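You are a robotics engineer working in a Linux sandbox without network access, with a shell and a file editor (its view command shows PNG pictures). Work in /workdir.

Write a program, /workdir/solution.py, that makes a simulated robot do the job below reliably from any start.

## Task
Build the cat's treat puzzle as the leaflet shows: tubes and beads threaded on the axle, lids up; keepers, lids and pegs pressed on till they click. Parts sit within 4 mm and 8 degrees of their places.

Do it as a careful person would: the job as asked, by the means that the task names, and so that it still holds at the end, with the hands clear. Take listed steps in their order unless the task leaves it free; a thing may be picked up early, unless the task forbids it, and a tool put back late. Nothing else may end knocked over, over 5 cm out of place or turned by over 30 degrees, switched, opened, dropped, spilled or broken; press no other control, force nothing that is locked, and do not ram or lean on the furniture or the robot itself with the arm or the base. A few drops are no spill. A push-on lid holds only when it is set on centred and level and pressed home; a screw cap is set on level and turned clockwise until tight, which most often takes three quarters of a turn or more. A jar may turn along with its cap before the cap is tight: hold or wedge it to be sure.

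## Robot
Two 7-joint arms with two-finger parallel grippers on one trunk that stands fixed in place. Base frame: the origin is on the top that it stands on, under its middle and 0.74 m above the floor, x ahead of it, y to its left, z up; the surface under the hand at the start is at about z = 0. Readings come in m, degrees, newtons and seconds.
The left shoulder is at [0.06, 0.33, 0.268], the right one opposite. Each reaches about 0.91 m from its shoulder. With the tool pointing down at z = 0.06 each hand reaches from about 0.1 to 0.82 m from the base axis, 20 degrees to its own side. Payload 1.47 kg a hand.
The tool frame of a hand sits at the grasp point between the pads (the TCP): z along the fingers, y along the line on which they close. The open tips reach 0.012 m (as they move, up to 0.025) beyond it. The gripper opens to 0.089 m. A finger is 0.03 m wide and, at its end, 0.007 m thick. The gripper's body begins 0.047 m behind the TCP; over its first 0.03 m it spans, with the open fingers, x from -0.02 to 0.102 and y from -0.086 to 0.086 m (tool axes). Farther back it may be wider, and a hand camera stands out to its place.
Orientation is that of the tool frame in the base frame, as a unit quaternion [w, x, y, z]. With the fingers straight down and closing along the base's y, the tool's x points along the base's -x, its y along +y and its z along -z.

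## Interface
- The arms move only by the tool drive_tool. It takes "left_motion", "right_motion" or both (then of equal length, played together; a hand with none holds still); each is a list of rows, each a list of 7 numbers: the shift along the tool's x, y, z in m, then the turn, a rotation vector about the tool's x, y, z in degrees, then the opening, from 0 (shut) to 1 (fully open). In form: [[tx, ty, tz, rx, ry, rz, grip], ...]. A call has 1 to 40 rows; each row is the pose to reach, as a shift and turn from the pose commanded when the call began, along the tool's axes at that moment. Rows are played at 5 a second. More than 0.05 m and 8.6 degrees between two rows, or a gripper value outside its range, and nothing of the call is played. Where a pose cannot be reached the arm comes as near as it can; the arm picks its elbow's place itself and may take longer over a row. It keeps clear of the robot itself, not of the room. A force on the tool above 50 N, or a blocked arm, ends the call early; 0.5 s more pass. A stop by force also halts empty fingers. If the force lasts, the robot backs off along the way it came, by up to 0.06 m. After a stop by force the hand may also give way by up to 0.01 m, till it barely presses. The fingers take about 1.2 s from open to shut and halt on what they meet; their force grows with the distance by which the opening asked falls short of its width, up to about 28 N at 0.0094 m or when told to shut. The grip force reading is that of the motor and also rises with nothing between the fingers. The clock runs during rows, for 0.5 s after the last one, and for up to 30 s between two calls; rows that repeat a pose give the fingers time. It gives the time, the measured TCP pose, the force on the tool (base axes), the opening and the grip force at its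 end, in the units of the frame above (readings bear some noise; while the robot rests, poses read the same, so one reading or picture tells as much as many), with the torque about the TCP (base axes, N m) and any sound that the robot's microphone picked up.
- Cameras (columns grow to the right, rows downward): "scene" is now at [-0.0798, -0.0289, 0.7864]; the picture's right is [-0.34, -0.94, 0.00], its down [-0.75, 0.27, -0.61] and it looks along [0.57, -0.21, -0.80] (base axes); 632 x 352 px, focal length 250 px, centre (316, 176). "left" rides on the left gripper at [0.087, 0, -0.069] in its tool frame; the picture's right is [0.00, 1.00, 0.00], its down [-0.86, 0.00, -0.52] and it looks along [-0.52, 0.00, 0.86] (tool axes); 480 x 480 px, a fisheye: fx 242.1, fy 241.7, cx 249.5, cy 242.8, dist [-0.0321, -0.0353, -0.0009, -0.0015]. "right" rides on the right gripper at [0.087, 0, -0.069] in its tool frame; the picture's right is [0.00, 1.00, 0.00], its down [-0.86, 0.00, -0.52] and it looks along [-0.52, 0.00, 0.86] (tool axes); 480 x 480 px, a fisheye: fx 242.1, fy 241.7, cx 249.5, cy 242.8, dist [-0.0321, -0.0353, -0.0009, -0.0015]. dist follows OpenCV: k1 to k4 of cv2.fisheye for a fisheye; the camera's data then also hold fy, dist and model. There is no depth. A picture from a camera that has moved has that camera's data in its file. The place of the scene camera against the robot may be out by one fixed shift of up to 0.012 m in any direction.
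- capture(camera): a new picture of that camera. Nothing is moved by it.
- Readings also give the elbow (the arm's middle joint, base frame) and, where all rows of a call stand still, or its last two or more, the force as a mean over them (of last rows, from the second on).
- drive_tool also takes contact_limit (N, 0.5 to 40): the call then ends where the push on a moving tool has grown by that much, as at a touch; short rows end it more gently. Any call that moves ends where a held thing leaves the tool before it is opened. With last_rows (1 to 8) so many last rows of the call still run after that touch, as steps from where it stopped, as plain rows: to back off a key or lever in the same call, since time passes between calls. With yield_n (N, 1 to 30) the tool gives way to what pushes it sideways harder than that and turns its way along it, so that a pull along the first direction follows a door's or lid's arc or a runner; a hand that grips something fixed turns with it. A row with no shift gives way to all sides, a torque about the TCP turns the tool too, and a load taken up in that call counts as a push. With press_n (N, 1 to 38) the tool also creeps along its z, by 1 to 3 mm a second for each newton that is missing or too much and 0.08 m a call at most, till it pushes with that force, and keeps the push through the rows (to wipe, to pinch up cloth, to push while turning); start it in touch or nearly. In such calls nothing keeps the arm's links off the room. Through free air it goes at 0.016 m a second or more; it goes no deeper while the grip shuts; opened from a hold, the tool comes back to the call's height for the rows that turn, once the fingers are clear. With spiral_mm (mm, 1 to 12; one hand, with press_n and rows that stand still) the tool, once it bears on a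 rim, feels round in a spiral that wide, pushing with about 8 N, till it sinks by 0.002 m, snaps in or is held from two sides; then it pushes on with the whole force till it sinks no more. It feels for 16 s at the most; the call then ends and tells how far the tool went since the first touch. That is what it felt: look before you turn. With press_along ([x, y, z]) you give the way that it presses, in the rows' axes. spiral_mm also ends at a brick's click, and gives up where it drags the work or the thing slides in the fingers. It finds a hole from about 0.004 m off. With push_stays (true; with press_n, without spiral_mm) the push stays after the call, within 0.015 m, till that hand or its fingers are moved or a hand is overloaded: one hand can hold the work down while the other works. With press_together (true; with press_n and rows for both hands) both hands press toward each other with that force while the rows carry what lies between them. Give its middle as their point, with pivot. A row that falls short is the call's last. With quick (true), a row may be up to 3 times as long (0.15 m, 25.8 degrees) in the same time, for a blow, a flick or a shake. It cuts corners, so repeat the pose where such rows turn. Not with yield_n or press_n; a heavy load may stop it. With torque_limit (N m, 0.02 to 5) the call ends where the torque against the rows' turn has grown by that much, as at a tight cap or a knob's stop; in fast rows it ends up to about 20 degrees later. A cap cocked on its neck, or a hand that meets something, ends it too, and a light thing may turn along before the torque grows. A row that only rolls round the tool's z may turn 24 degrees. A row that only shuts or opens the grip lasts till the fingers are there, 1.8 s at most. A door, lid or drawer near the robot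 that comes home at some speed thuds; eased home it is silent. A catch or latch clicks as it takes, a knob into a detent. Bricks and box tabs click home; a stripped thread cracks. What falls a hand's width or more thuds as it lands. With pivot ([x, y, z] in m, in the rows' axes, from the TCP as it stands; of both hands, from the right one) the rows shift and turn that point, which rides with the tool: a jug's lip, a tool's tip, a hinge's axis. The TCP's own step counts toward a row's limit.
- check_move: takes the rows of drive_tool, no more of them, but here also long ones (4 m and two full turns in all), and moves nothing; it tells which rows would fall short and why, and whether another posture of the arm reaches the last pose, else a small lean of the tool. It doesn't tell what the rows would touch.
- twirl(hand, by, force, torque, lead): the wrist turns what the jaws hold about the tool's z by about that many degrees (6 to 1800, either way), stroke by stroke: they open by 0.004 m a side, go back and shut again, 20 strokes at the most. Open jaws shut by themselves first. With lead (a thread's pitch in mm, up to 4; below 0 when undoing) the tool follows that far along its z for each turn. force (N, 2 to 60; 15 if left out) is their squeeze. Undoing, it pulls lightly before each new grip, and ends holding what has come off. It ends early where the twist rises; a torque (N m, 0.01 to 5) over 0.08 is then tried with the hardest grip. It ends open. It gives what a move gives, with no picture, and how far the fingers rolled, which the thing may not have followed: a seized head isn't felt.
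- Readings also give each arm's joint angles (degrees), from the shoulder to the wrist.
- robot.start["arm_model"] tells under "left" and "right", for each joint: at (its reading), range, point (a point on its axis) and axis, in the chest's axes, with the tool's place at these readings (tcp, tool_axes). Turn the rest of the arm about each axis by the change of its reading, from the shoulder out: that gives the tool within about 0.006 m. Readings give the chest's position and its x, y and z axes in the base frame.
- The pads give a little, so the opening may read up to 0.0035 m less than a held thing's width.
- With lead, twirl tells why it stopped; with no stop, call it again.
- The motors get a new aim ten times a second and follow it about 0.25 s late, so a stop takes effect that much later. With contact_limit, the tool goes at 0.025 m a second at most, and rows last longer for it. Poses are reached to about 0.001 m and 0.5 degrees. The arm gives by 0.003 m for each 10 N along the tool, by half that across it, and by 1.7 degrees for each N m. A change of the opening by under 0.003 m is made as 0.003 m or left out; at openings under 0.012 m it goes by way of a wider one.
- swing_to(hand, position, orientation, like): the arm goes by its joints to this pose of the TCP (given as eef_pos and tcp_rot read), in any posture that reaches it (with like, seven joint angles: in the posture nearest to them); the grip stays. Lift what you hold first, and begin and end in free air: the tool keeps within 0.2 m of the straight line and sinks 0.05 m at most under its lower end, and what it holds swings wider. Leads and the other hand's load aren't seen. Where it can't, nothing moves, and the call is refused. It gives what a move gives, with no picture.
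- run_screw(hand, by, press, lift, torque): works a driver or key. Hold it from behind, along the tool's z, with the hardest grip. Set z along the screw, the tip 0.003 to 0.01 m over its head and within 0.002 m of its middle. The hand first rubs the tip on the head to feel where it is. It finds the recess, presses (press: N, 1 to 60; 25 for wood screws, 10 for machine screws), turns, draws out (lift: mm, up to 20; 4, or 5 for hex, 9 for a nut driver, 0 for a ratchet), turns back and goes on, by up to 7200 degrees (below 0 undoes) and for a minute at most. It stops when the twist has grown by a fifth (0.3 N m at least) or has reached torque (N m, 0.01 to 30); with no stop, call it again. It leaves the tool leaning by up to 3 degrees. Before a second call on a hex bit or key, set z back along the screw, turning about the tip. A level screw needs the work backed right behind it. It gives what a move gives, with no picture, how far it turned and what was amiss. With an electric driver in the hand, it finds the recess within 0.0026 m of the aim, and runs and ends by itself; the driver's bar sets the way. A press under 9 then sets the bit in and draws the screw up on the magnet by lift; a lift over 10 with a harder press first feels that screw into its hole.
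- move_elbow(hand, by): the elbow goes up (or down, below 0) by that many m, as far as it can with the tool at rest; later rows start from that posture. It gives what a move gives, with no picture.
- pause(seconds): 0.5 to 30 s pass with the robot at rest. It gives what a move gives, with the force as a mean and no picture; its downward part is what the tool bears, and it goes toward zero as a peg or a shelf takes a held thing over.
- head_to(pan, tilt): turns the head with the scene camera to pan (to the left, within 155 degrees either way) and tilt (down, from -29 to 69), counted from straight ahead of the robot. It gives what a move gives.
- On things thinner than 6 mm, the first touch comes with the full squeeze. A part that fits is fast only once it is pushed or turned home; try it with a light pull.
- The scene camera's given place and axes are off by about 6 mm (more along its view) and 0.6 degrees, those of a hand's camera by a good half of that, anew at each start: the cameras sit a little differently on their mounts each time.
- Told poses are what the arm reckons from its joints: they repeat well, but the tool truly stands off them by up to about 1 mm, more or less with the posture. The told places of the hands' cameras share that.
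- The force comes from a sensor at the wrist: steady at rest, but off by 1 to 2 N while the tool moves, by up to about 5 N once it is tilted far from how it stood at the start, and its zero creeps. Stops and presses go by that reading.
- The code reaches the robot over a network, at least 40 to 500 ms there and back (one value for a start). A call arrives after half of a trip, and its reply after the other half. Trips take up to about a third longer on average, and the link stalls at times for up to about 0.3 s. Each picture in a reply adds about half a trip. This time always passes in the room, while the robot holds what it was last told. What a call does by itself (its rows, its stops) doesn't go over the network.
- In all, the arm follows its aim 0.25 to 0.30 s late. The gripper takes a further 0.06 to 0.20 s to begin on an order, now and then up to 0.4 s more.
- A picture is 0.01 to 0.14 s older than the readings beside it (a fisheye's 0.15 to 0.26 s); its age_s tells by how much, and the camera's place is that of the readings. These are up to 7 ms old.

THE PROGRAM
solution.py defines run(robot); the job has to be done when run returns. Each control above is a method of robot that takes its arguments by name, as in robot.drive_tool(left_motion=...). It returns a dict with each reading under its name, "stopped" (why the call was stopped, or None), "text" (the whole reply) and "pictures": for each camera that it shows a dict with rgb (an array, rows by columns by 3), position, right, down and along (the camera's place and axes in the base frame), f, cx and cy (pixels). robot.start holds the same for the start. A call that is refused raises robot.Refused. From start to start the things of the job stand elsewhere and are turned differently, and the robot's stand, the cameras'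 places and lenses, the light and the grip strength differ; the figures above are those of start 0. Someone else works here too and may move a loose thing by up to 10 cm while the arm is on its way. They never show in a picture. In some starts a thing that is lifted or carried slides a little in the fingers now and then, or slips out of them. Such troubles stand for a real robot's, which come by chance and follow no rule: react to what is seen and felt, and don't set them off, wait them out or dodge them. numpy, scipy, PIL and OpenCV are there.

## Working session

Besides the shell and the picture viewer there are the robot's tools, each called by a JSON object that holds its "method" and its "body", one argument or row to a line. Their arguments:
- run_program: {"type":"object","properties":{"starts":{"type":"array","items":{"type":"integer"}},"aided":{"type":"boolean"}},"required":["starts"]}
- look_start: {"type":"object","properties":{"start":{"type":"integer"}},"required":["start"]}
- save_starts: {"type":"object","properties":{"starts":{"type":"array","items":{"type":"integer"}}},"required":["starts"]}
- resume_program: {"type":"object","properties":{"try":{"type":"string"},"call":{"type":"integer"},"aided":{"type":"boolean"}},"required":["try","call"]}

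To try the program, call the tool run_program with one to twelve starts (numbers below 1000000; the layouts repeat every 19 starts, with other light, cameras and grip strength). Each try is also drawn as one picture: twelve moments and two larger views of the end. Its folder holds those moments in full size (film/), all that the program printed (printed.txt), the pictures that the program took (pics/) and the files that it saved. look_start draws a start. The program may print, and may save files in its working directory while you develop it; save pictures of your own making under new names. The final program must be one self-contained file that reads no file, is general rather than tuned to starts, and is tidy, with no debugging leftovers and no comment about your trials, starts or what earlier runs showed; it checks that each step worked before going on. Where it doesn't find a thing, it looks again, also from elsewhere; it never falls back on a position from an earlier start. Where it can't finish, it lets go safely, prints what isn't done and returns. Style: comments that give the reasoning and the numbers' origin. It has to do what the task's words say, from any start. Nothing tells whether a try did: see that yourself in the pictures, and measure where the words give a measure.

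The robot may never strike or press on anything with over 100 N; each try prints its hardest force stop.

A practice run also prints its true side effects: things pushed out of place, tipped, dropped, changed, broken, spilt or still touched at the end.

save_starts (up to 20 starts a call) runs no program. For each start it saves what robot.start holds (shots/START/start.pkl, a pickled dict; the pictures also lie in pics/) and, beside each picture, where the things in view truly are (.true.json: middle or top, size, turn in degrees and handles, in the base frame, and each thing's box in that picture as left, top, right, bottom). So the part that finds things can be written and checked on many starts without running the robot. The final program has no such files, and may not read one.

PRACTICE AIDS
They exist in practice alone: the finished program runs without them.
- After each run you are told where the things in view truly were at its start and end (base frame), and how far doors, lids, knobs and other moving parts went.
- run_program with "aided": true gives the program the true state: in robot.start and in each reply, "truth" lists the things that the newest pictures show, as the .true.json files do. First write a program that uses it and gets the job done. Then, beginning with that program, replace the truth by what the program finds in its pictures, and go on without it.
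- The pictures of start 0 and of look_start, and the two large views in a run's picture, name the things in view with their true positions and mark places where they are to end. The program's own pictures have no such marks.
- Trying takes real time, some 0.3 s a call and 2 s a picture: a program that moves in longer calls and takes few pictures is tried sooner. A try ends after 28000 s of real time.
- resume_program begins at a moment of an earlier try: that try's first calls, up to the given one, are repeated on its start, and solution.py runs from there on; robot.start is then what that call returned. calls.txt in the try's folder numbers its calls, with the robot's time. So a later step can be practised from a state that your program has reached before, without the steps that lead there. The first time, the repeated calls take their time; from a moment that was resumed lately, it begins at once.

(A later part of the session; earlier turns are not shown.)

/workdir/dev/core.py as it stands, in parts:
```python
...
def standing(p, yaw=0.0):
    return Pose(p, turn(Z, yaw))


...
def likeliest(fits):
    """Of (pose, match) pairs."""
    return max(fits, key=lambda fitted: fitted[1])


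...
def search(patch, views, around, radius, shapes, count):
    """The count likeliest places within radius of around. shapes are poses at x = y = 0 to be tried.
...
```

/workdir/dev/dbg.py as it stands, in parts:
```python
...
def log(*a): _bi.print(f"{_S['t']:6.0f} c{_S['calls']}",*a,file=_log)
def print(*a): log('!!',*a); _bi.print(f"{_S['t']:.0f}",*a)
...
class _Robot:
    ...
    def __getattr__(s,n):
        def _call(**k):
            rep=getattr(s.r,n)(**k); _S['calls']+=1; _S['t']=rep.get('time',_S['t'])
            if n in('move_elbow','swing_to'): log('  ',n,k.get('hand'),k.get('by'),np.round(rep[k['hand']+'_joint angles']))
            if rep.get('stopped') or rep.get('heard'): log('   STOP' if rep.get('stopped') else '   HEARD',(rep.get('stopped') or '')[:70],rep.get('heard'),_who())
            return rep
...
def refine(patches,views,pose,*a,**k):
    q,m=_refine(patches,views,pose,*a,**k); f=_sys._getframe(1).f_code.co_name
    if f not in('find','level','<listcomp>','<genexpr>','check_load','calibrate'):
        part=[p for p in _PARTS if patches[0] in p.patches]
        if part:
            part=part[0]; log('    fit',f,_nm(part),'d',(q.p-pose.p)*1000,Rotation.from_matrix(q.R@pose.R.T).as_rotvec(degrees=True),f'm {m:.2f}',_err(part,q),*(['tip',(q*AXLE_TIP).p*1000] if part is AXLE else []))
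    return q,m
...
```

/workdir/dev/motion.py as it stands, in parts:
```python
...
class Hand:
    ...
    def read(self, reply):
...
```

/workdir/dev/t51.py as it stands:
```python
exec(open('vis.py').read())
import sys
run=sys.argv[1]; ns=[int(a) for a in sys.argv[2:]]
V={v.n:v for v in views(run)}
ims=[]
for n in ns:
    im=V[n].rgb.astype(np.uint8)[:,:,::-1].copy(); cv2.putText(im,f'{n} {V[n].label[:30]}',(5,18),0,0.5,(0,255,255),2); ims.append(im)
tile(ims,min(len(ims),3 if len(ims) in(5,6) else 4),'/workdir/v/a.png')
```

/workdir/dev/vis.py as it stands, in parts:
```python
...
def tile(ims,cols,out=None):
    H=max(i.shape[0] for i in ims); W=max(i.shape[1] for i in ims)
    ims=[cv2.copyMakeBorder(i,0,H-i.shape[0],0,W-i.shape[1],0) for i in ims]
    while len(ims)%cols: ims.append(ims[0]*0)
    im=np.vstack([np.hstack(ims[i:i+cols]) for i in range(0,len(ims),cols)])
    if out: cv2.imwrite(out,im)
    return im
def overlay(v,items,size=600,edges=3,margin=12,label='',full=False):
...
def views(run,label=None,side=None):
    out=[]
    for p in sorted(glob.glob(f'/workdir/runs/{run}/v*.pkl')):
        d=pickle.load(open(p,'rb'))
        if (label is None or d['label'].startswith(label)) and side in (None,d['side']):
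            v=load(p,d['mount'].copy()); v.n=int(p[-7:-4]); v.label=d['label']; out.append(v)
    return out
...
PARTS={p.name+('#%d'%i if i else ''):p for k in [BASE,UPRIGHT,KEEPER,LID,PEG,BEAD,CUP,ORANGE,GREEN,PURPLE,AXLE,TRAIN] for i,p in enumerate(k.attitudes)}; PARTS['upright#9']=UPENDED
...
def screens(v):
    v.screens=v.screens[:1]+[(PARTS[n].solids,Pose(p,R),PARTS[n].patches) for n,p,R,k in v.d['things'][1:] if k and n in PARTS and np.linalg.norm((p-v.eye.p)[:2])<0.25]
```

```bash
cd /workdir/dev; L=../runs/026_start16/log.txt; awk '/ c676 /,/ c692 /' $L | grep -E "pic|ident" | cut -c1-60;  awk '/ c913 /,/ c960 /' $L | grep -E "pic |ident|pick|STOP" | cut -c1-130; awk '/ c443 /,/ c456 /' $L | cut -c1-140; python t51.py 026_start16 321 322 506 507
```

```text
  2464 c681   pic 432 r overlook<survey<find_again<stand_up<
  2467 c684   pic 433 r overlook<survey<find_again<stand_up<
  2467 c684    identified keeper#2 [ 436.5 -385.4    5. ] -1
  2481 c688   pic 434 r overlook<examine<find_again<stand_up
  2485 c691   pic 435 r overlook<examine<find_again<stand_up
  2485 c691    identified False [ 436.5 -385.4    5. ] -133 
  2496 c695   pic 436 r overlook<survey<find_again<stand_up<
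  2499 c698   pic 437 r overlook<survey<find_again<stand_up<
  2499 c698    identified False [ 436.5 -385.4    5. ] -133 
  2512 c701   pic 438 r overlook<survey<find_again<stand_up<
  2515 c704   pic 439 r overlook<survey<find_again<stand_up<
  2515 c704    identified keeper#1 [ 480.8 -311.1    8. ] -8
  2533 c708   pic 440 r overlook<examine<find_again<stand_up
  2537 c711   pic 441 r overlook<examine<find_again<stand_up
  2537 c711    identified False [ 480.8 -311.1    8. ] -88 t
  2544 c715   pic 442 r overlook<survey<find_again<stand_up<
  2547 c718   pic 443 r overlook<survey<find_again<stand_up<
  2547 c718    identified keeper [ 430.1 -387.3   16.3] 50 t
  2562 c722   pic 444 r overlook<examine<find_again<stand_up
  2565 c725   pic 445 r overlook<examine<find_again<stand_up
  2565 c725    identified False [ 430.1 -387.3   16.3] 50 ti
  2576 c729   pic 446 r overlook<survey<find_again<stand_up<
  2579 c732   pic 447 r overlook<survey<find_again<stand_up<
  2579 c732    identified False [ 430.1 -387.3   16.3] 50 ti
  2592 c735   pic 448 r overlook<survey<find_again<stand_up<
  2595 c738   pic 449 r overlook<survey<find_again<stand_up<
  2595 c738    identified keeper#1 [ 485.4 -311.1    8. ] -5
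  2611 c742   pic 450 r overlook<examine<find_again<stand_up
  2615 c745   pic 451 r overlook<examine<find_again<stand_up
  2615 c745    identified False [ 485.4 -311.1    8. ] -5 ti
  2621 c749   pic 452 r overlook<survey<find_again<stand_up<
  2625 c752   pic 453 r overlook<survey<find_again<stand_up<
  2625 c752    identified keeper [ 435.4 -391.3    4.7] 52 t
  2638 c756   pic 454 r overlook<examine<find_again<stand_up
  2642 c759   pic 455 r overlook<examine<find_again<stand_up
  2642 c759    identified False [ 435.4 -391.3    4.7] 52 ti
  2652 c763   pic 456 r overlook<survey<find_again<stand_up<
  2655 c766   pic 457 r overlook<survey<find_again<stand_up<
  2655 c766    identified False [ 435.4 -391.3    4.7] 52 ti
  2666 c769   pic 458 r overlook<survey<find_again<stand_up<
  2670 c772   pic 459 r overlook<survey<find_again<stand_up<
  2670 c772    identified keeper#1 [ 480.7 -307.     8. ] 86
  2686 c776   pic 460 r overlook<examine<find_again<stand_up
  2689 c779   pic 461 r overlook<examine<find_again<stand_up
  2689 c779    identified False [ 480.7 -307.     8. ] 86 ti
  2696 c783   pic 462 r overlook<survey<find_again<stand_up<
  2699 c786   pic 463 r overlook<survey<find_again<stand_up<
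  2699 c786    identified keeper [ 437.5 -392.6   16. ] 50 t
  2716 c790   pic 464 r overlook<examine<find_again<stand_up
  2719 c793   pic 465 r overlook<examine<find_again<stand_up
  2719 c793    identified False [ 437.5 -392.6   16. ] 50 ti
  2730 c797   pic 466 r overlook<survey<find_again<stand_up<
  2733 c800   pic 467 r overlook<survey<find_again<stand_up<
  2733 c800    identified False [ 437.5 -392.6   16. ] 50 ti
  2746 c803   pic 468 r overlook<survey<find_again<stand_up<
  2749 c806   pic 469 r overlook<survey<find_again<stand_up<
  2749 c806    identified keeper#1 [ 481.8 -310.6    8. ] 86
  2764 c810   pic 470 r overlook<examine<find_again<stand_up
  2768 c813   pic 471 r overlook<examine<find_again<stand_up
  2768 c813    identified False [ 481.8 -310.6    8. ] 86 ti
  2775 c817   pic 472 r overlook<survey<find_again<stand_up<
  2778 c820   pic 473 r overlook<survey<find_again<stand_up<
  2778 c820    identified keeper#2 [ 436.2 -386.5    4. ] -1
  2792 c824   pic 474 r overlook<examine<find_again<stand_up
  2796 c827   pic 475 r overlook<examine<find_again<stand_up
  2796 c827    identified False [ 436.2 -386.5    4. ] -131 
  2806 c831   pic 476 r overlook<survey<find_again<stand_up<
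  2809 c834   pic 477 r overlook<survey<find_again<stand_up<
  2809 c834    identified False [ 436.2 -386.5    4. ] -131 
  2825 c837   pic 478 r overlook<survey<find_again<stand_up<
  2828 c840   pic 479 r overlook<survey<find_again<stand_up<
  2828 c840    identified keeper#3 [ 483.1 -310.2   18.5] -1
  2844 c844   pic 480 r overlook<examine<find_again<stand_up
  2848 c847   pic 481 r overlook<examine<find_again<stand_up
  2848 c847    identified False [ 483.1 -310.2   18.5] -158 
  2854 c849    pick right peg w 21 room 6.0 heading 0 lean 0
  2859 c853   pic 482 r pick<take_by<take<take<drop<hook
  2864 c855     touch close_on<pick<take_by< short 0.1 [ 436
  2882 c863   pic 483 r overlook<survey<find_again<stand_up<
  2885 c866   pic 484 r overlook<survey<find_again<stand_up<
  2885 c866    identified peg [ 587.8 -249.8   23.3] 0 tilt 
  2897 c870   pic 485 r overlook<examine<find_again<stand_up
  2902 c874   pic 486 r overlook<examine<find_again<stand_up
  2902 c874    identified peg [ 588.  -249.3   23.2] 0 tilt 
  2902 c874    pick right peg#M w 21 room 9.0 heading -0 lea
  2911 c878   pic 487 r pick<clear_out<stand_up<take<take<re
  2916 c880     touch close_on<pick<clear_ou short -0.6 [ 58
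  2947 c889   pic 488 r overlook<examine<clear_out<stand_up<
  2952 c893   pic 489 r overlook<examine<clear_out<stand_up<
  2952 c893    identified peg [ 524.5 -565.     8. ] 0 tilt 
  2952 c893    pick right peg w 21 room 7.7 heading 0 lean 0
  2958 c897   pic 490 r pick<take_by<take<take<recover<hook
  2963 c899     touch close_on<pick<take_by< short -0.3 [ 52
  2979 c904    pick right lid w 46 room 19.1 heading 40 lean
  2987 c908   pic 491 r pick<take_by<take<take<drop<hook
  2990 c910     touch close_on<pick<take_by< short 0.4 [481.
  3010 c918   pic 492 r overlook<survey<find_again<stand_up<
  3013 c921   pic 493 r overlook<survey<find_again<stand_up<
  3013 c921    identified lid#2 [ 523.5 -159.1   15. ] -161 
  3028 c925   pic 494 r overlook<examine<find_again<stand_up
  3032 c929   pic 495 r overlook<examine<find_again<stand_up
  3032 c929    identified lid#2 [ 523.4 -159.2   18.9] 20 ti
  3032 c929    pick right lid#M w 46 room 6.6 heading -0 lea
  3048 c933   pic 496 r pick<clear_out<stand_up<take<take<re
  3054 c937   pic 497 r overlook<survey<find_again<stand_up<
  3057 c940   pic 498 r overlook<survey<find_again<stand_up<
  3057 c940    identified lid [ 523.6 -159.4   15. ] -170 ti
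  3072 c944   pic 499 r overlook<examine<find_again<stand_up
  3076 c948   pic 500 r overlook<examine<find_again<stand_up
  3076 c948    identified lid#2 [ 523.8 -158.8   19.5] 19 ti
  3076 c948    pick right lid#M w 47 room 4.9 heading 15 lea
  3092 c952   pic 501 r pick<clear_out<stand_up<take<take<re
  3096 c954     touch close_on<pick<clear_ou short 0.2 [ 534
  3139 c965   pic 502 l overlook<examine<clear_out<stand_up<
  3145 c969   pic 503 l overlook<examine<clear_out<stand_up<
  3145 c969    identified False [480.7 121.6   8. ] 0 tilt 0
  3155 c973   pic 504 l overlook<survey<find_again<stand_up<
  3158 c976   pic 505 l overlook<survey<find_again<stand_up<
  3158 c976    identified lid#2 [478.3 122.2   8. ] 5 tilt 0
  3172 c980   pic 506 l overlook<examine<find_again<stand_up
  3177 c984   pic 507 l overlook<examine<find_again<stand_up
  3177 c984    identified lid#2 [477.2 121.8   8. ] 6 tilt 0
  3177 c984    pick left lid#2 w 46 room 4.4 heading 6 lean 
  3190 c988   pic 508 l pick<take_by<stand_up<take<take<reco
  3194 c990     touch close_on<pick<take_by< short -0.3 [479
  3212 c995    pick left lid#1 w 46 room 50.7 heading 60 lea
  3223 c1000   pic 509 l pick<take_by<stand_up<take<take<rec
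  3227 c1002     touch close_on<pick<take_by< short -0.6 [35
  3239 c1008   pic 510 l overlook<survey<find_again<stand_up
  3243 c1011   pic 511 l overlook<survey<find_again<stand_up
  3243 c1011    identified lid#2 [353.8 130.6   0. ] 60 tilt
  3256 c1015   pic 512 l overlook<examine<find_again<stand_u
  3262 c1019   pic 513 l overlook<examine<find_again<stand_u
  3262 c1019    identified lid#2 [353.3 130.4   2.2] 58 tilt
  3262 c1019    pick left lid#M w 46 room 53.3 heading 105 l
  3276 c1023   pic 514 l pick<clear_out<stand_up<take<take<r
  3279 c1025     touch close_on<pick<clear_ou short -0.1 [35
  3304 c1035   pic 515 l overlook<examine<clear_out<stand_up
  3309 c1039   pic 516 l overlook<examine<clear_out<stand_up
  3309 c1039    identified lid#2 [349.9 133.7   0. ] 87 tilt
  3309 c1039    pick left lid#2 w 46 room 32.9 heading 87 le
  3321 c1043   pic 517 l pick<take_by<stand_up<take<take<rec
  3325 c1045     touch close_on<pick<take_by< short -0.1 [35
  3353 c1051    pick left lid#1 w 46 room 15.2 heading -80 l
  3360 c1055   pic 518 l pick<take_by<stand_up<take<take<rec
  3364 c1057     touch close_on<pick<take_by< short 0.0 [585
  3386 c1067   pic 519 l overlook<examine<stand_up<take<take
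  3391 c1071   pic 520 l overlook<examine<stand_up<take<take
  3391 c1071    identified lid [578.9 216.2   8. ] 99 tilt 0
  3391 c1071    pick left lid w 46 room 34.1 heading -81 lea
  3402 c1075   pic 521 l pick<take_by<take<take<recover<hook
  3405 c1077     touch close_on<pick<take_by< short -0.1 [57
  3424 c1082    pick right lid w 46 room 20.1 heading 20 lea
  3436 c1087   pic 522 r pick<take_by<take<take<recover<hook
  3439 c1089     touch close_on<pick<take_by< short -0.2 [48
  3452 c1094    pick right peg w 21 room 6.2 heading 0 lean 
  3459 c1098   pic 523 r pick<take_by<take<take<drop<hook
  3464 c1100     touch close_on<pick<take_by< short 0.2 [ 43
  3480 c1107   pic 524 r overlook<survey<find_again<stand_up
  3483 c1110   pic 525 r overlook<survey<find_again<stand_up
  3483 c1110    identified peg [ 572.9 -361.1   15. ] 0 tilt
  3494 c1114   pic 526 r overlook<examine<find_again<stand_u
  3498 c1118   pic 527 r overlook<examine<find_again<stand_u
  3498 c1118    identified peg [ 572.8 -361.2   15. ] 0 tilt
  3498 c1118    pick right peg w 21 room 5.3 heading 30 lean
  3507 c1122   pic 528 r pick<take_by<take<take<recover<hook
  3511 c1124     touch close_on<pick<take_by< short -0.8 [ 5
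  3537 c1131 !! end 1131 calls 528 pics
  3010 c918   pic 492 r overlook<survey<find_again<stand_up<take<take<recover<hook
  3013 c921   pic 493 r overlook<survey<find_again<stand_up<take<take<recover<hook
  3013 c921    identified lid#2 [ 523.5 -159.1   15. ] -161 tilt 0
  3028 c925   pic 494 r overlook<examine<find_again<stand_up<take<take<recover<hook
  3032 c929   pic 495 r overlook<examine<find_again<stand_up<take<take<recover<hook
  3032 c929    identified lid#2 [ 523.4 -159.2   18.9] 20 tilt 3
  3032 c929    pick right lid#M w 46 room 6.6 heading -0 lean 20 tips z 19.2 snags 1141 [ 7.9  0.  28.3]
  3048 c933   pic 496 r pick<clear_out<stand_up<take<take<recover<hook
  3054 c937   pic 497 r overlook<survey<find_again<stand_up<take<take<recover<hook
  3057 c940   pic 498 r overlook<survey<find_again<stand_up<take<take<recover<hook
  3057 c940    identified lid [ 523.6 -159.4   15. ] -170 tilt 0
  3072 c944   pic 499 r overlook<examine<find_again<stand_up<take<take<recover<hook
  3076 c948   pic 500 r overlook<examine<find_again<stand_up<take<take<recover<hook
  3076 c948    identified lid#2 [ 523.8 -158.8   19.5] 19 tilt 6
  3076 c948    pick right lid#M w 47 room 4.9 heading 15 lean 20 tips z 18.5 snags 2281 [ 7.6  2.  28.3]
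  3092 c952   pic 501 r pick<clear_out<stand_up<take<take<recover<hook
  3096 c954     touch close_on<pick<clear_ou short 0.2 [ 534.3 -156.5   45.4] F [ 0.6  0.  -0.7]
  3123 c957    STOP stopped in row 16 (right hand): the force on the tool changed by as mu None drive<touch<set_down<clear_out<sta
  3139 c965   pic 502 l overlook<examine<clear_out<stand_up<take<take<recover<hook
  3145 c969   pic 503 l overlook<examine<clear_out<stand_up<take<take<recover<hook
  3145 c969    identified False [480.7 121.6   8. ] 0 tilt 0
  3155 c973   pic 504 l overlook<survey<find_again<stand_up<take<take<recover<hook
  3158 c976   pic 505 l overlook<survey<find_again<stand_up<take<take<recover<hook
  3158 c976    identified lid#2 [478.3 122.2   8. ] 5 tilt 0
  3172 c980   pic 506 l overlook<examine<find_again<stand_up<take<take<recover<hook
  3177 c984   pic 507 l overlook<examine<find_again<stand_up<take<take<recover<hook
  3177 c984    identified lid#2 [477.2 121.8   8. ] 6 tilt 0
  3177 c984    pick left lid#2 w 46 room 4.4 heading 6 lean 30 tips z 9.5 snags 837 [ 3.1  0.3 29.1]
  3190 c988   pic 508 l pick<take_by<stand_up<take<take<recover<hook
  3194 c990     touch close_on<pick<take_by< short -0.3 [479.9 122.5  36.8] F [0.2 0.1 1. ]
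  3209 c993    STOP stopped in row 16 (left hand): the force on the tool changed by as muc None drive<touch<set_down<stand_up<take
  3212 c995    pick left lid#1 w 46 room 50.7 heading 60 lean 0 tips z 1.5 snags 0 [ 0.   0.  24.7]
  3223 c1000   pic 509 l pick<take_by<stand_up<take<take<recover<hook
  3227 c1002     touch close_on<pick<take_by< short -0.6 [354.7 130.9  24.1] F [ 0.1 -0.1  0.5]
  3232 c1004    STOP stopped in row 3 (left hand): the held thing left the tool; the comman None drive<follow<carry<travel<set_dow
  3239 c1008   pic 510 l overlook<survey<find_again<stand_up<take<take<recover<hook
  3243 c1011   pic 511 l overlook<survey<find_again<stand_up<take<take<recover<hook
  3243 c1011    identified lid#2 [353.8 130.6   0. ] 60 tilt 0
  3256 c1015   pic 512 l overlook<examine<find_again<stand_up<take<take<recover<hook
  3262 c1019   pic 513 l overlook<examine<find_again<stand_up<take<take<recover<hook
  3262 c1019    identified lid#2 [353.3 130.4   2.2] 58 tilt 4
  3262 c1019    pick left lid#M w 46 room 53.3 heading 105 lean 0 tips z 2.1 snags 0 [ 0.   0.  24.7]
  3276 c1023   pic 514 l pick<clear_out<stand_up<take<take<recover<hook
  3279 c1025     touch close_on<pick<clear_ou short -0.1 [352.5 130.4  25.2] F [ 0.2 -0.2  0.8]
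  3296 c1029    STOP stopped in row 15 (left hand): the force on the tool changed by as muc None drive<touch<set_down<clear_out<st
  3304 c1035   pic 515 l overlook<examine<clear_out<stand_up<take<take<recover<hook
  3309 c1039   pic 516 l overlook<examine<clear_out<stand_up<take<take<recover<hook
  3309 c1039    identified lid#2 [349.9 133.7   0. ] 87 tilt 0
  3309 c1039    pick left lid#2 w 46 room 32.9 heading 87 lean 30 tips z 1.5 snags 0 [ 0.2  3.1 29.1]
  3321 c1043   pic 517 l pick<take_by<stand_up<take<take<recover<hook
  3325 c1045     touch close_on<pick<take_by< short -0.1 [350.4 135.2  29. ] F [0.4 0.  0.7]
  3350 c1049    STOP stopped in row 16 (left hand): the force on the tool changed by as muc None drive<touch<set_down<stand_up<tak
  3353 c1051    pick left lid#1 w 46 room 15.2 heading -80 lean 30 tips z 9.5 snags 0 [  3.4 -19.3  29.1]
  3360 c1055   pic 518 l pick<take_by<stand_up<take<take<recover<hook
  3364 c1057     touch close_on<pick<take_by< short 0.0 [585.5 195.4  37.1] F [-0.3 -0.1  0.7]
  3377 c1061    STOP stopped in row 16 (left hand): the force on the tool changed by as muc None drive<touch<set_down<stand_up<tak
< truncated lines 225-701 >
...   10.5  -30.7] 0.79 t19 z19 [ -57.7 -284.3   10.4  -28.5] 0.78 t21 z20 [ -57.7 -284.4  
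  3076 c948     find lid#1 0.90 t67 z17 [ -57.3 -284.3   11.2  -24.2] 0.90 t69 z18 [ -57.6 -284.2   11.1   -5.3] 0.90 t62 z16 [ -57.1 -284.3
  3076 c948     find lid#2 0.90 t6 z20 [ -57.2 -284.5   11.   -20.6] 0.90 t5 z19 [ -57.2 -284.4   10.8  -20. ] 0.90 t7 z20 [ -57.2 -284.5   
  3076 c948    identified lid#2 [ 523.8 -158.8   19.5] 19 tilt 6
  3076 c948    pick right lid#M w 47 room 4.9 heading 15 lean 20 tips z 18.5 snags 2281 [ 7.6  2.  28.3]
  3092 c952   pic 501 r pick<clear_out<stand_up<take<take<recover<hook
  3096 c954     touch close_on<pick<clear_ou short 0.2 [ 534.3 -156.5   45.4] F [ 0.6  0.  -0.7]
  3098 c955     grip 0.000 w 0.0456 F [ 0.7 -0.1 -0.5] J [24 36 -6 97  5 68  1]
  3098 c955    spot right lid#M [480.5 121.3   8. ] 0 heading 0 for
  3123 c957    STOP stopped in row 16 (right hand): the force on the tool changed by as mu None drive<touch<set_down<clear_out<stand_up<take
  3123 c957     touch set_down<clear_out<sta short 51.8 [488.6 121.5  38.5] F [ 1.   0.  -0.2]
  3124 c958     grip 0.064 w 0.0636 F [ 1.2  0.2 -1. ] J [41 56  1 63 13 77 37]
  3139 c965   pic 502 l overlook<examine<clear_out<stand_up<take<take<recover<hook
  3145 c969   pic 503 l overlook<examine<clear_out<stand_up<take<take<recover<hook
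  3145 c969     find lid 0.59 t0 z8 [  1.2 -89.1  -0.5 -74.3] 0.59 t0 z8 [  1.1 -89.1  -0.5 -74.5]
  3145 c969     find lid#1
  3145 c969     find lid#2 0.68 t0 z8 [  0.3 -89.   -0.5 -86.1] 0.68 t0 z8 [  0.3 -89.1  -0.5 -85.9]
  3145 c969    identified False [480.7 121.6   8. ] 0 tilt 0
  3145 c969 !! recover: the lid is not where it seemed to be
  3155 c973   pic 504 l overlook<survey<find_again<stand_up<take<take<recover<hook
  3158 c976   pic 505 l overlook<survey<find_again<stand_up<take<take<recover<hook
  3158 c976     find lid 1.00 t0 z8 [ 1.1  1.  -0.5 -1.2] 1.00 t0 z8 [ 1.4  0.6 -0.5  0.6] 0.91 t0 z8 [  1.1 -89.1  -0.5 -79.7]
  3158 c976     find lid#1 0.90 t71 z13 [  1.  -88.9   5.8 -33. ] 0.90 t61 z6 [  1.7   0.6   1.8 -37.4] 0.90 t68 z11 [  1.  -89.    4.9 -79.
  3158 c976     find lid#2 1.00 t0 z8 [  1.    1.2  -0.5 -58.8] 1.00 t0 z8 [ 1.5  0.6 -0.5 44.5] 0.99 t0 z8 [  1.3 -88.8  -0.5 -87.3]
  3158 c976    identified lid#2 [478.3 122.2   8. ] 5 tilt 0
  3172 c980   pic 506 l overlook<examine<find_again<stand_up<take<take<recover<hook
  3177 c984   pic 507 l overlook<examine<find_again<stand_up<take<take<recover<hook
  3177 c984     find lid 0.69 t17 z10 [  0.3 -89.7   1.5 -89.9] 0.68 t22 z12 [  0.3 -89.1   3.   83.4]
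  3177 c984     find lid#1 0.79 t68 z11 [  0.4 -89.2   4.4  39.1] 0.72 t59 z6 [  0.3 -89.6   2.5   1.2]
  3177 c984     find lid#2 0.75 t0 z8 [  0.2 -89.2  -0.5 -86. ] 0.74 t5 z10 [  0.5 -89.6   1.9 -89.8]
  3177 c984    identified lid#2 [477.2 121.8   8. ] 6 tilt 0
  3177 c984     fit check lid d [ 0.2 -0.5 -0. ] [0.  0.  0.7] m 1.00 vs truth [ 0.8  0.3 -0.5  0.7]
  3177 c984     fit check lid d [ 0.3 -0.6  0. ] [0.  0.  0.3] m 0.98 vs truth [ 0.9  0.1 -0.5  0.3]
  3177 c984     fit check lid d [-0.1 -0.1  0. ] [ 0.   0.  -0.4] m 0.75 vs truth [ 0.9  0.7 -0.5 -2.1]
  3177 c984     fit check lid d [-0.3 -0.1  0. ] [0.  0.  2.1] m 1.00 vs truth [ 0.7  0.7 -0.5  0.4]
  3177 c984    pick left lid#2 w 46 room 4.4 heading 6 lean 30 tips z 9.5 snags 837 [ 3.1  0.3 29.1]
  3190 c988   pic 508 l pick<take_by<stand_up<take<take<recover<hook
  3190 c988     fit check lid d [-0.6  0.2  0. ] [0.  0.  1.6] m 0.69 vs truth [ -0.4 -89.   -0.5 -84.4]
  3194 c990     touch close_on<pick<take_by< short -0.3 [479.9 122.5  36.8] F [0.2 0.1 1. ]
  3195 c991     grip 0.000 w 0.0456 F [ 0.3 -0.3  0.8] J [ 17  35   3 100  13  72  21]
  3195 c991    spot left lid#1 [350.4 132.9   0. ] -120 heading -120 for
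  3209 c993    STOP stopped in row 16 (left hand): the force on the tool changed by as muc None drive<touch<set_down<stand_up<take<take<reco
  3209 c993     touch set_down<stand_up<take short 49.8 [362.2 152.7  26.2] F [0.8 0.1 1.4]
  3210 c994     grip 0.064 w 0.0636 F [ 0.2 -0.3  0.7] J [ -24   29   26  134   44   62 -154]
  3212 c995    pick left lid#1 w 46 room 50.7 heading 60 lean 0 tips z 1.5 snags 0 [ 0.   0.  24.7]
  3221 c998    move_elbow left 0.071563465092367 [ -9. -14.  44. 151.  14.  40.  83.]
  3223 c1000   pic 509 l pick<take_by<stand_up<take<take<recover<hook
  3223 c1000     fit check lid#1 d [ 3.8 -2.7  0. ] [0. 0. 0.] m 0.99 vs truth [-122.3  -80.4    8.   -32. ]
  3227 c1002     touch close_on<pick<take_by< short -0.6 [354.7 130.9  24.1] F [ 0.1 -0.1  0.5]
  3229 c1003     grip 0.000 w 0.0456 F [0.  0.1 1.4] J [-12   6  44 152 -11  24 102]
  3229 c1003    spot left lid#1 [350.4 132.9   0. ] 80 heading -100 for left
  3232 c1004    STOP stopped in row 3 (left hand): the held thing left the tool; the comman None drive<follow<carry<travel<set_down<take_by<
  3232 c1004 !! recover: the lid slipped out of the fingers
  3239 c1008   pic 510 l overlook<survey<find_again<stand_up<take<take<recover<hook
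  3243 c1011   pic 511 l overlook<survey<find_again<stand_up<take<take<recover<hook
  3243 c1011     find lid 1.00 t0 z8 [ 1.5  1.8 -0.5  0.2] 1.00 t0 z8 [ 2.   1.4 -0.5  0.5] 0.78 t19 z8 [-123.4  -80.3   -1.3  -34.8]
  3243 c1011     find lid#1 0.90 t72 z7 [-123.2  -80.2   -0.6  -49.7] 0.90 t55 z5 [  2.    2.    3.6 -41.2] 0.90 t73 z8 [-123.2  -80.2   -0.
  3243 c1011     find lid#2 1.00 t0 z8 [ 2.1  1.4 -0.5 38.5] 0.99 t0 z8 [  1.5   1.8  -0.5 -23.5] 0.95 t0 z0 [-123.2  -80.4   -8.5  -32.5]
  3243 c1011    identified lid#2 [353.8 130.6   0. ] 60 tilt 0
  3256 c1015   pic 512 l overlook<examine<find_again<stand_up<take<take<recover<hook
  3262 c1019   pic 513 l overlook<examine<find_again<stand_up<take<take<recover<hook
  3262 c1019     find lid 0.77 t0 z0 [-123.7  -80.8   -8.5  -52.4] 0.76 t0 z0 [-123.7  -80.9   -8.5  -50.3]
  3262 c1019     find lid#1 0.75 t50 z5 [-123.1  -81.2    4.8   86.8] 0.73 t52 z5 [-123.3  -81.2    4.3   85.4] 0.58 t38 z5 [-123.5  -81.   
  3262 c1019     find lid#2 0.79 t4 z2 [-123.6  -81.    -6.3  -33.5] 0.79 t4 z2 [-123.6  -81.    -6.3  -33.5]
  3262 c1019    identified lid#2 [353.3 130.4   2.2] 58 tilt 4
  3262 c1019     fit check lid d [ 0.1  0.6 -0. ] [0.  0.  1.6] m 1.00 vs truth [ 1.1  1.4 -0.5 -0.1]
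  3262 c1019     fit check lid d [-0.3  0.5  0. ] [0.  0.  1.5] m 0.98 vs truth [ 0.7  1.2 -0.5 -0.1]
  3262 c1019    pick left lid#M w 46 room 53.3 heading 105 lean 0 tips z 2.1 snags 0 [ 0.   0.  24.7]
  3276 c1023   pic 514 l pick<clear_out<stand_up<take<take<recover<hook
  3279 c1025     touch close_on<pick<clear_ou short -0.1 [352.5 130.4  25.2] F [ 0.2 -0.2  0.8]
  3281 c1026     grip 0.000 w 0.0464 F [0.1 0.1 1.2] J [-32  10  63 152 -22  25 156]
  3281 c1026    spot left lid#M [350.4 132.9   0. ] -40 heading -40 for
  3293 c1028    move_elbow left 0.037107763132279925 [-80.  11. 111. 152. -18.  33.   7.]
  3296 c1029    STOP stopped in row 15 (left hand): the force on the tool changed by as muc None drive<touch<set_down<clear_out<stand_up<tak
  3296 c1029     touch set_down<clear_out<sta short 50.4 [351.1 132.6  25.2] F [ 0.5 -0.1  1.1]
  3298 c1030     grip 0.064 w 0.0647 F [ 0.4 -0.1  0.5] J [-75 -10 113 153  24  25 -24]
  3304 c1035   pic 515 l overlook<examine<clear_out<stand_up<take<take<recover<hook
  3309 c1039   pic 516 l overlook<examine<clear_out<stand_up<take<take<recover<hook
  3309 c1039     find lid 0.70 t0 z0 [-126.9  -77.3   -8.5  -32.2] 0.68 t0 z0 [-126.9  -77.3   -8.5  -34. ]
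  3309 c1039     find lid#1
  3309 c1039     find lid#2 0.80 t0 z0 [-127.1  -77.3   -8.5   -4.9] 0.79 t0 z0 [-127.1  -77.3   -8.5   -5. ]
  3309 c1039    identified lid#2 [349.9 133.7   0. ] 87 tilt 0
  3309 c1039    pick left lid#2 w 46 room 32.9 heading 87 lean 30 tips z 1.5 snags 0 [ 0.2  3.1 29.1]
  3321 c1043   pic 517 l pick<take_by<stand_up<take<take<recover<hook
  3321 c1043     fit check lid d [ 0.1 -0.6  0. ] [0.  0.  1.5] m 0.71 vs truth [-127.1  -77.9   -8.5   -3.3]
  3325 c1045     touch close_on<pick<take_by< short -0.1 [350.4 135.2  29. ] F [0.4 0.  0.7]
  3326 c1046     grip 0.000 w 0.0456 F [0.3 0.1 0.8] J [-46   7  72 156  68  22  49]
  3326 c1046    spot left lid#1 [578.1 215.1   8. ] -80 heading -80 for
  3346 c1048    move_elbow left 0.16819799830997728 [ -31.   33.   24.  117.   62.   56. -139.]
  3350 c1049    STOP stopped in row 16 (left hand): the force on the tool changed by as muc None drive<touch<set_down<stand_up<take<take<rec
  3350 c1049     touch set_down<stand_up<take short 50.3 [574.7 236.8  33.5] F [0.5 0.4 1. ]
  3351 c1050     grip 0.064 w 0.0647 F [0.2 0.  0.6] J [ -31   38   24  116   64   53 -144]
  3353 c1051    pick left lid#1 w 46 room 15.2 heading -80 lean 30 tips z 9.5 snags 0 [  3.4 -19.3  29.1]
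  3360 c1055   pic 518 l pick<take_by<stand_up<take<take<recover<hook
  3360 c1055     fit check lid#1 d [ 2.   0.7 -0. ] [0.  0.  1.8] m 0.68 vs truth [-0.2 90.3 16.  61.8]
  3364 c1057     touch close_on<pick<take_by< short 0.0 [585.5 195.4  37.1] F [-0.3 -0.1  0.7]
  3366 c1058     grip 0.000 w 0.046 F [-0.1  0.   0.8] J [ 13  42  14  90 -35  72 -35]
  3366 c1058    spot left lid [578.1 215.1   8. ] -80 heading -80 for
  3373 c1060    move_elbow left 0.0645205695530181 [ -28.   32.   21.  117.   65.   56. -139.]
  3377 c1061    STOP stopped in row 16 (left hand): the force on the tool changed by as muc None drive<touch<set_down<stand_up<take<take<rec
  3377 c1061     touch set_down<stand_up<take short 50.4 [577.7 221.6  35.2] F [0.1 0.2 0.9]
  3379 c1062     grip 0.064 w 0.064 F [0.1 0.  0.6] J [ -27   38   21  116   66   54 -144]
  3386 c1067   pic 519 l overlook<examine<stand_up<take<take<recover<hook
  3391 c1071   pic 520 l overlook<examine<stand_up<take<take<recover<hook
  3391 c1071     find lid 0.95 t0 z8 [-2.1 91.2 -0.5 58.9] 0.94 t0 z8 [-2.  91.3 -0.5 57.9]
  3391 c1071     find lid#1
  3391 c1071     find lid#2 0.76 t0 z8 [-2.4 91.2 -0.5 70.4] 0.75 t0 z8 [-2.4 91.2 -0.5 67.7]
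  3391 c1071    identified lid [578.9 216.2   8. ] 99 tilt 0
  3391 c1071    pick left lid w 46 room 34.1 heading -81 lean 0 tips z 9.5 snags 845 [ 0.   0.  24.7]
  3402 c1075   pic 521 l pick<take_by<take<take<recover<hook
  3402 c1075     fit check lid d [-0.1  0.2  0. ] [0.  0.  0.2] m 0.87 vs truth [-2.2 91.4 -0.5 59. ]
  3405 c1077     touch close_on<pick<take_by< short -0.1 [578.7 216.8  32.6] F [0.1 0.1 0.7]
  3407 c1078     grip 0.000 w 0.0452 F [0.2 0.2 1.2] J [ -7  30  20 114 -16  39 -58]
  3407 c1078    spot left lid [480.5 121.3   8. ] 20 heading 20 for right
  3421 c1080    STOP stopped in row 15 (left hand): the force on the tool changed by as muc None drive<touch<set_down<take_by<take<take<reco
  3421 c1080     touch set_down<take_by<take< short 49.7 [480.3 121.1  32.4] F [0.1 0.  0.8]
  3423 c1081     grip 0.064 w 0.0644 F [ 0.  -0.1  0.6] J [ 18  19   8 129  -5  32  50]
  3424 c1082    pick right lid w 46 room 20.1 heading 20 lean 0 tips z 9.5 snags 0 [ 0.   0.  24.7]
  3436 c1087   pic 522 r pick<take_by<take<take<recover<hook
  3436 c1087     fit check lid d [-0.1 -0.1  0. ] [ 0.   0.  -0.6] m 0.95 vs truth [  3.6 -89.9  -0.5 -72.6]
  3439 c1089     touch close_on<pick<take_by< short -0.2 [480.2 121.   32.5] F [ 0.9  0.6 -0.9]
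  3441 c1090     grip 0.000 w 0.0452 F [ 1.   0.5 -0.7] J [42 42  7 91 -6 48 31]
  3441 c1090    spot right lid [480.5 121.3   8. ] 40 heading 40 for
  3449 c1092    STOP stopped in row 16 (right hand): the force on the tool changed by as mu None drive<touch<set_down<recover<hook
  3449 c1092     touch set_down<recover<hook short 50.1 [480.9 120.8  32.7] F [ 1.4 -0.1 -0.9]
  3450 c1093     grip 0.064 w 0.0644 F [ 1.3  0.  -1.2] J [38 42 10 90 -9 48 13]
  3452 c1094 RESULT 9 lid True 179
  3452 c1094 TRIAL 10 peg
  3452 c1094    pick right peg w 21 room 6.2 heading 0 lean 0 tips z 9.5 snags 0 [ 0.   0.  26.5]
  3459 c1098   pic 523 r pick<take_by<take<take<drop<hook
  3459 c1098     fit check peg d [0.  0.3 0. ] [0. 0. 0.] m 1.00 vs truth [0.5 0.2 0.  0. ]
  3464 c1100     touch close_on<pick<take_by< short 0.2 [ 435.7 -509.8   34.7] F [ 1.   0.1 -1.2]
  3465 c1101     grip 0.000 w 0.0203 F [ 1.   0.2 -1.1] J [ -4  12 -20 140   9  29 -32]
  3472 c1102 DROP peg [ 574.8 -360.5   51.6] base frame [-134.7  -54.4   51.6]
  3474 c1103     grip 0.025 w 0.0254 F [ 1.2  0.7 -1.2] J [ 10  21 -14 117   7  43  -8]
  3476 c1104     grip 0.000 w 0.0144 F [ 1.3  0.7 -1.4] J [ 10  21 -14 117   7  43  -8]
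  3480 c1107   pic 524 r overlook<survey<find_again<stand_up<take<take<recover<hook
  3483 c1110   pic 525 r overlook<survey<find_again<stand_up<take<take<recover<hook
  3483 c1110     find peg 1.00 t0 z15 [57.9 96.9  7.   0. ] 1.00 t0 z8 [ 0.2 -0.2  0.   0. ] 1.00 t0 z8 [-0.9 -0.7  0.   0. ]
  3483 c1110     find peg#1 0.90 t42 z14 [ -5.6  -9.1  -8.  -49. ] 0.90 t63 z19 [ -4.1  -4.6  -6.1 -65.4] 0.90 t60 z17 [ -7.1  -4.7  -7.9 -5
  3483 c1110    identified peg [ 572.9 -361.1   15. ] 0 tilt 0
  3494 c1114   pic 526 r overlook<examine<find_again<stand_up<take<take<recover<hook
  3498 c1118   pic 527 r overlook<examine<find_again<stand_up<take<take<recover<hook
  3498 c1118     find peg 1.00 t0 z15 [57.8 96.8  7.   0. ] 1.00 t0 z15 [57.8 96.8  7.   0. ]
  3498 c1118     find peg#1 0.44 t55 z23 [57.  97.5 -0.7 36.5] 0.44 t43 z12 [ 50.9  88.5 -10.4 -39.5] 0.43 t55 z25 [57.4 97.2  1.  37. ]
  3498 c1118    identified peg [ 572.8 -361.2   15. ] 0 tilt 0
  3498 c1118     fit check peg d [-0.6 -0.1  0. ] [0. 0. 0.] m 1.00 vs truth [-0.7 -0.5  0.   0. ]
  3498 c1118     fit check peg d [-0.6 -0.5  0. ] [0. 0. 0.] m 0.86 vs truth [-0.8 -0.9  0.   0. ]
  3498 c1118     fit check cup d [-0.5 -0.   0. ] [0. 0. 0.] m 0.99 vs truth [-0.1  0.9  0.3  0. ]
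  3498 c1118     fit check cup d [-0.1 -0.4  0. ] [0. 0. 0.] m 0.93 vs truth [0.3 0.6 0.3 0. ]
  3498 c1118    pick right peg w 21 room 5.3 heading 30 lean 0 tips z 16.5 snags 555 [ 0.   0.  26.5]
  3507 c1122   pic 528 r pick<take_by<take<take<recover<hook
  3507 c1122     fit check peg d [0.2 0.6 0. ] [0. 0. 0.] m 1.00 vs truth [58.  97.4  7.   0. ]
  3511 c1124     touch close_on<pick<take_by< short -0.8 [ 573.  -359.6   40.7] F [ 1.   0.3 -1.2]
  3513 c1125     grip 0.000 w 0.0207 F [ 1.   0.4 -1. ] J [ 12  25 -15 118  10  38 -40]
  3530 c1127    STOP stopped in row 16 (right hand): the force on the tool changed by as mu None drive<touch<set_down<recover<hook
  3530 c1127     touch set_down<recover<hook short 49.9 [ 436.3 -510.6   33.5] F [ 1.5  0.9 -0.7]
  3532 c1128     grip 0.039 w 0.0398 F [ 1.3  0.7 -1. ] J [  1  13 -26 140  12  29 -34]
  3533 c1129 RESULT 10 peg True 25
  3533 c1129 !! lid:28 peg:24 keeper:FAIL lid:92 peg:44 cup:26 lid:172 keeper:FAIL peg:44 lid:179 peg:25
  3533 c1129 STEP 19 retire
  3537 c1131 !! Not done: first keeper, second keeper, lid on the orange tube, lid on the green tube, lid on the purple tube, peg 1, peg 2, 
  3537 c1131 !! end 1131 calls 528 pics
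```

View /workdir/v/a.png

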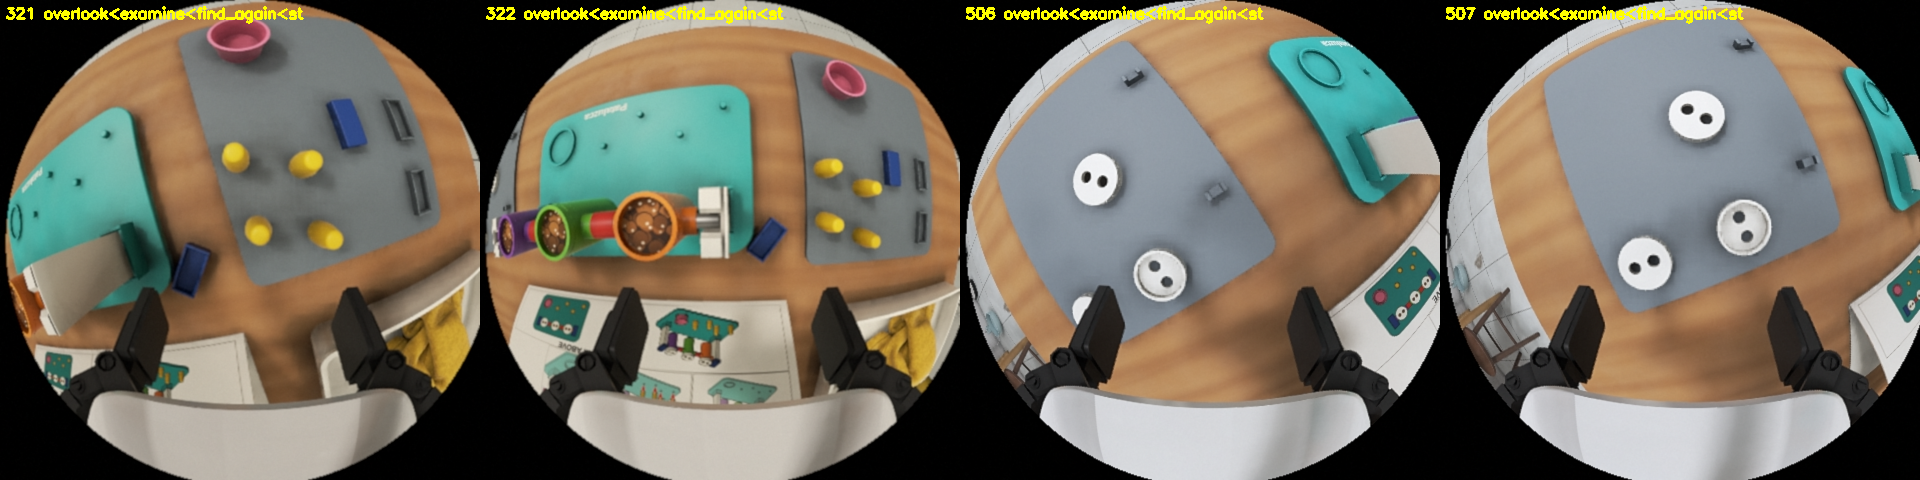

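```bash
cd /workdir/dev; cat > lg <<'E'
#!/usr/bin/env python3
# lg RUN c1 c2 [regex] [maxlines] [width]
import sys,re
a=sys.argv; run,c1,c2=a[1],int(a[2]),int(a[3]); rx=re.compile(a[4] if len(a)>4 else '.'); mx=int(a[5]) if len(a)>5 else 40; w=int(a[6]) if len(a)>6 else 130
n=0
for l in open(f'/workdir/runs/{run}/log.txt'):
    m=re.match(r'\s*\d+ c(\d+) (.*)',l)
    if m and c1<=int(m[1])<=c2 and rx.search(m[2]):
        n+=1
        if n<=mx: print(('c'+m[1]+' '+re.sub(r'\s+',' ',m[2]).replace('[ ','[').replace('the force on the tool changed by as','touch').replace('stopped in row','row').strip())[:w])
if n>mx: print('...',n-mx,'more')
E
chmod +x lg; ./lg 026_start16 444 456; sed -i "s/(rep.get('stopped') or '')\[:70\],rep.get('heard'),_who())/(rep.get('stopped') or '')[:70],rep.get('heard'),_who(),*([np.round(rep['right_joint angles']),np.round(rep['left_joint angles'])] if 'blocked' in (rep.get('stopped') or '') else []))/" dbg.py; grep -n "^30[14]\b\|^ *30[14] " ../runs/026_start16/calls.txt | cut -c1-200 | head -3; head -c 600 ../runs/026_start16/calls.txt
cat > t71.py <<'E'
exec(open('vis.py').read())
import sys
# run:n1:n2:part:x:y:z  level fit + overlays
ims=[]
for a in sys.argv[1:]:
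    run,n1,n2,name,x,y,z=a.split(':'); V={v.n:v for v in views(run)}; vs=[V[int(n1)],V[int(n2)]]; part=PARTS[name]; at=np.array([x,y,z],float)/1000
    for v in vs:
        screens(v); v.screens=[v.screens[0]]+[s for s in v.screens[1:] if np.linalg.norm(s[1].p-at)>0.025]
    p,m=likeliest(refine(part.patches,vs,standing(at,yaw),(4,4,0,0,0,20)) for yaw in range(0,360,15)); print(a,p.p*1000,round(p.yaw),m,[round(refine([q],[v],p,(0.01,0,0,0,0,0),reaches=(2,))[1],2) for v in vs for q in part.patches])
    for v in vs: ims.append(overlay(v,[(q,p) for q in part.patches],size=400,margin=10))
tile(ims,4,'/workdir/v/a.png')
E
python t71.py 026_start16:321:322:keeper#3:437:-392:0 026_start16:506:507:lid#2:477:122:8 026_start16:319:320:keeper#3:437:-392:0 026_start16:512:513:lid#2:353:130:0
```

```text
c445 STOP row 15 (left hand): touch muc None drive<touch<set_down<take_by<take<take<drop<hook
c445 touch set_down<take_by<take< short 49.8 [480.1 120.7 32. ] F [-0.1 0. 0.8]
c446 grip 0.064 w 0.0644 F [0.1 -0.2 0.2] J [46 20 -19 129 12 32 38]
c447 pick right lid w 46 room 20.4 heading 20 lean 0 tips z 9.5 snags 0 [0. 0. 24.7]
c452 pic 389 r pick<take_by<take<take<drop<hook
c452 fit check lid d [-0. -0. 0.] [0. 0. 0.4] m 0.91 vs truth [3.6 -90.3 -0.5 -71.6]
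c454 STOP row 6 (right hand): touch muc None drive<touch<close_on<pick<take_by<take<take<drop<hook
c454 touch close_on<pick<take_by< short 8.2 [480.1 120.6 40.9] F [0. -0.3 0.2]
c455 grip 0.064 w 0.064 F [0.2 -0.3 0. ] J [38 41 11 91 -10 49 33]
c455 !! drop: the fingers met something beside the lid, or didn't close on it
301:301 651.0 s drive_tool
304:304 653.5 s drive_tool
1 3.2 s swing_to
2 7.5 s swing_to
3 10.5 s drive_tool
4 11.8 s pause
5 11.9 s capture
6 14.7 s drive_tool
7 16.0 s drive_tool
8 17.3 s pause
9 17.4 s capture
10 21.1 s drive_tool
11 22.2 s drive_tool
12 23.6 s pause
13 23.7 s capture
14 26.4 s drive_tool
15 27.6 s drive_tool
16 29.0 s pause
17 29.1 s capture
18 33.8 s drive_tool
19 34.9 s drive_tool
20 36.2 s pause
21 36.3 s capture
22 39.6 s drive_tool
23 40.8 s drive_tool
24 42.1 s pause
25 42.2 s capture
26 46.1 s drive_tool
27 47.4 s pause
28 47.5 s capture
29 49.5 s drive_tool
30 50.8 s pause
31 50.9 s capture
32 62.0 s drive_tool
33 67.1026_start16:321:322:keeper#3:437:-392:0 [ 434.8675 -388.2785    0.    ] -129 0.4375 [np.float64(0.51), np.float64(0.51), np.float64(0.56), np.float64(0.0)]
026_start16:506:507:lid#2:477:122:8 [477.3991 121.6109   8.    ] 21 0.746031746031746 [np.float64(0.99), np.float64(0.38), np.float64(0.87), np.float64(0.38)]
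026_start16:319:320:keeper#3:437:-392:0 [ 432.6428 -386.3053    0.    ] -128 0.40476190476190477 [np.float64(0.0), np.float64(0.08), np.float64(0.59), np.float64(0.19)]
026_start16:512:513:lid#2:353:130:0 [352.9658 130.2717   0.    ] -114 0.7988505747126436 [np.float64(0.95), np.float64(0.5), np.float64(0.84), np.float64(0.62)]
```

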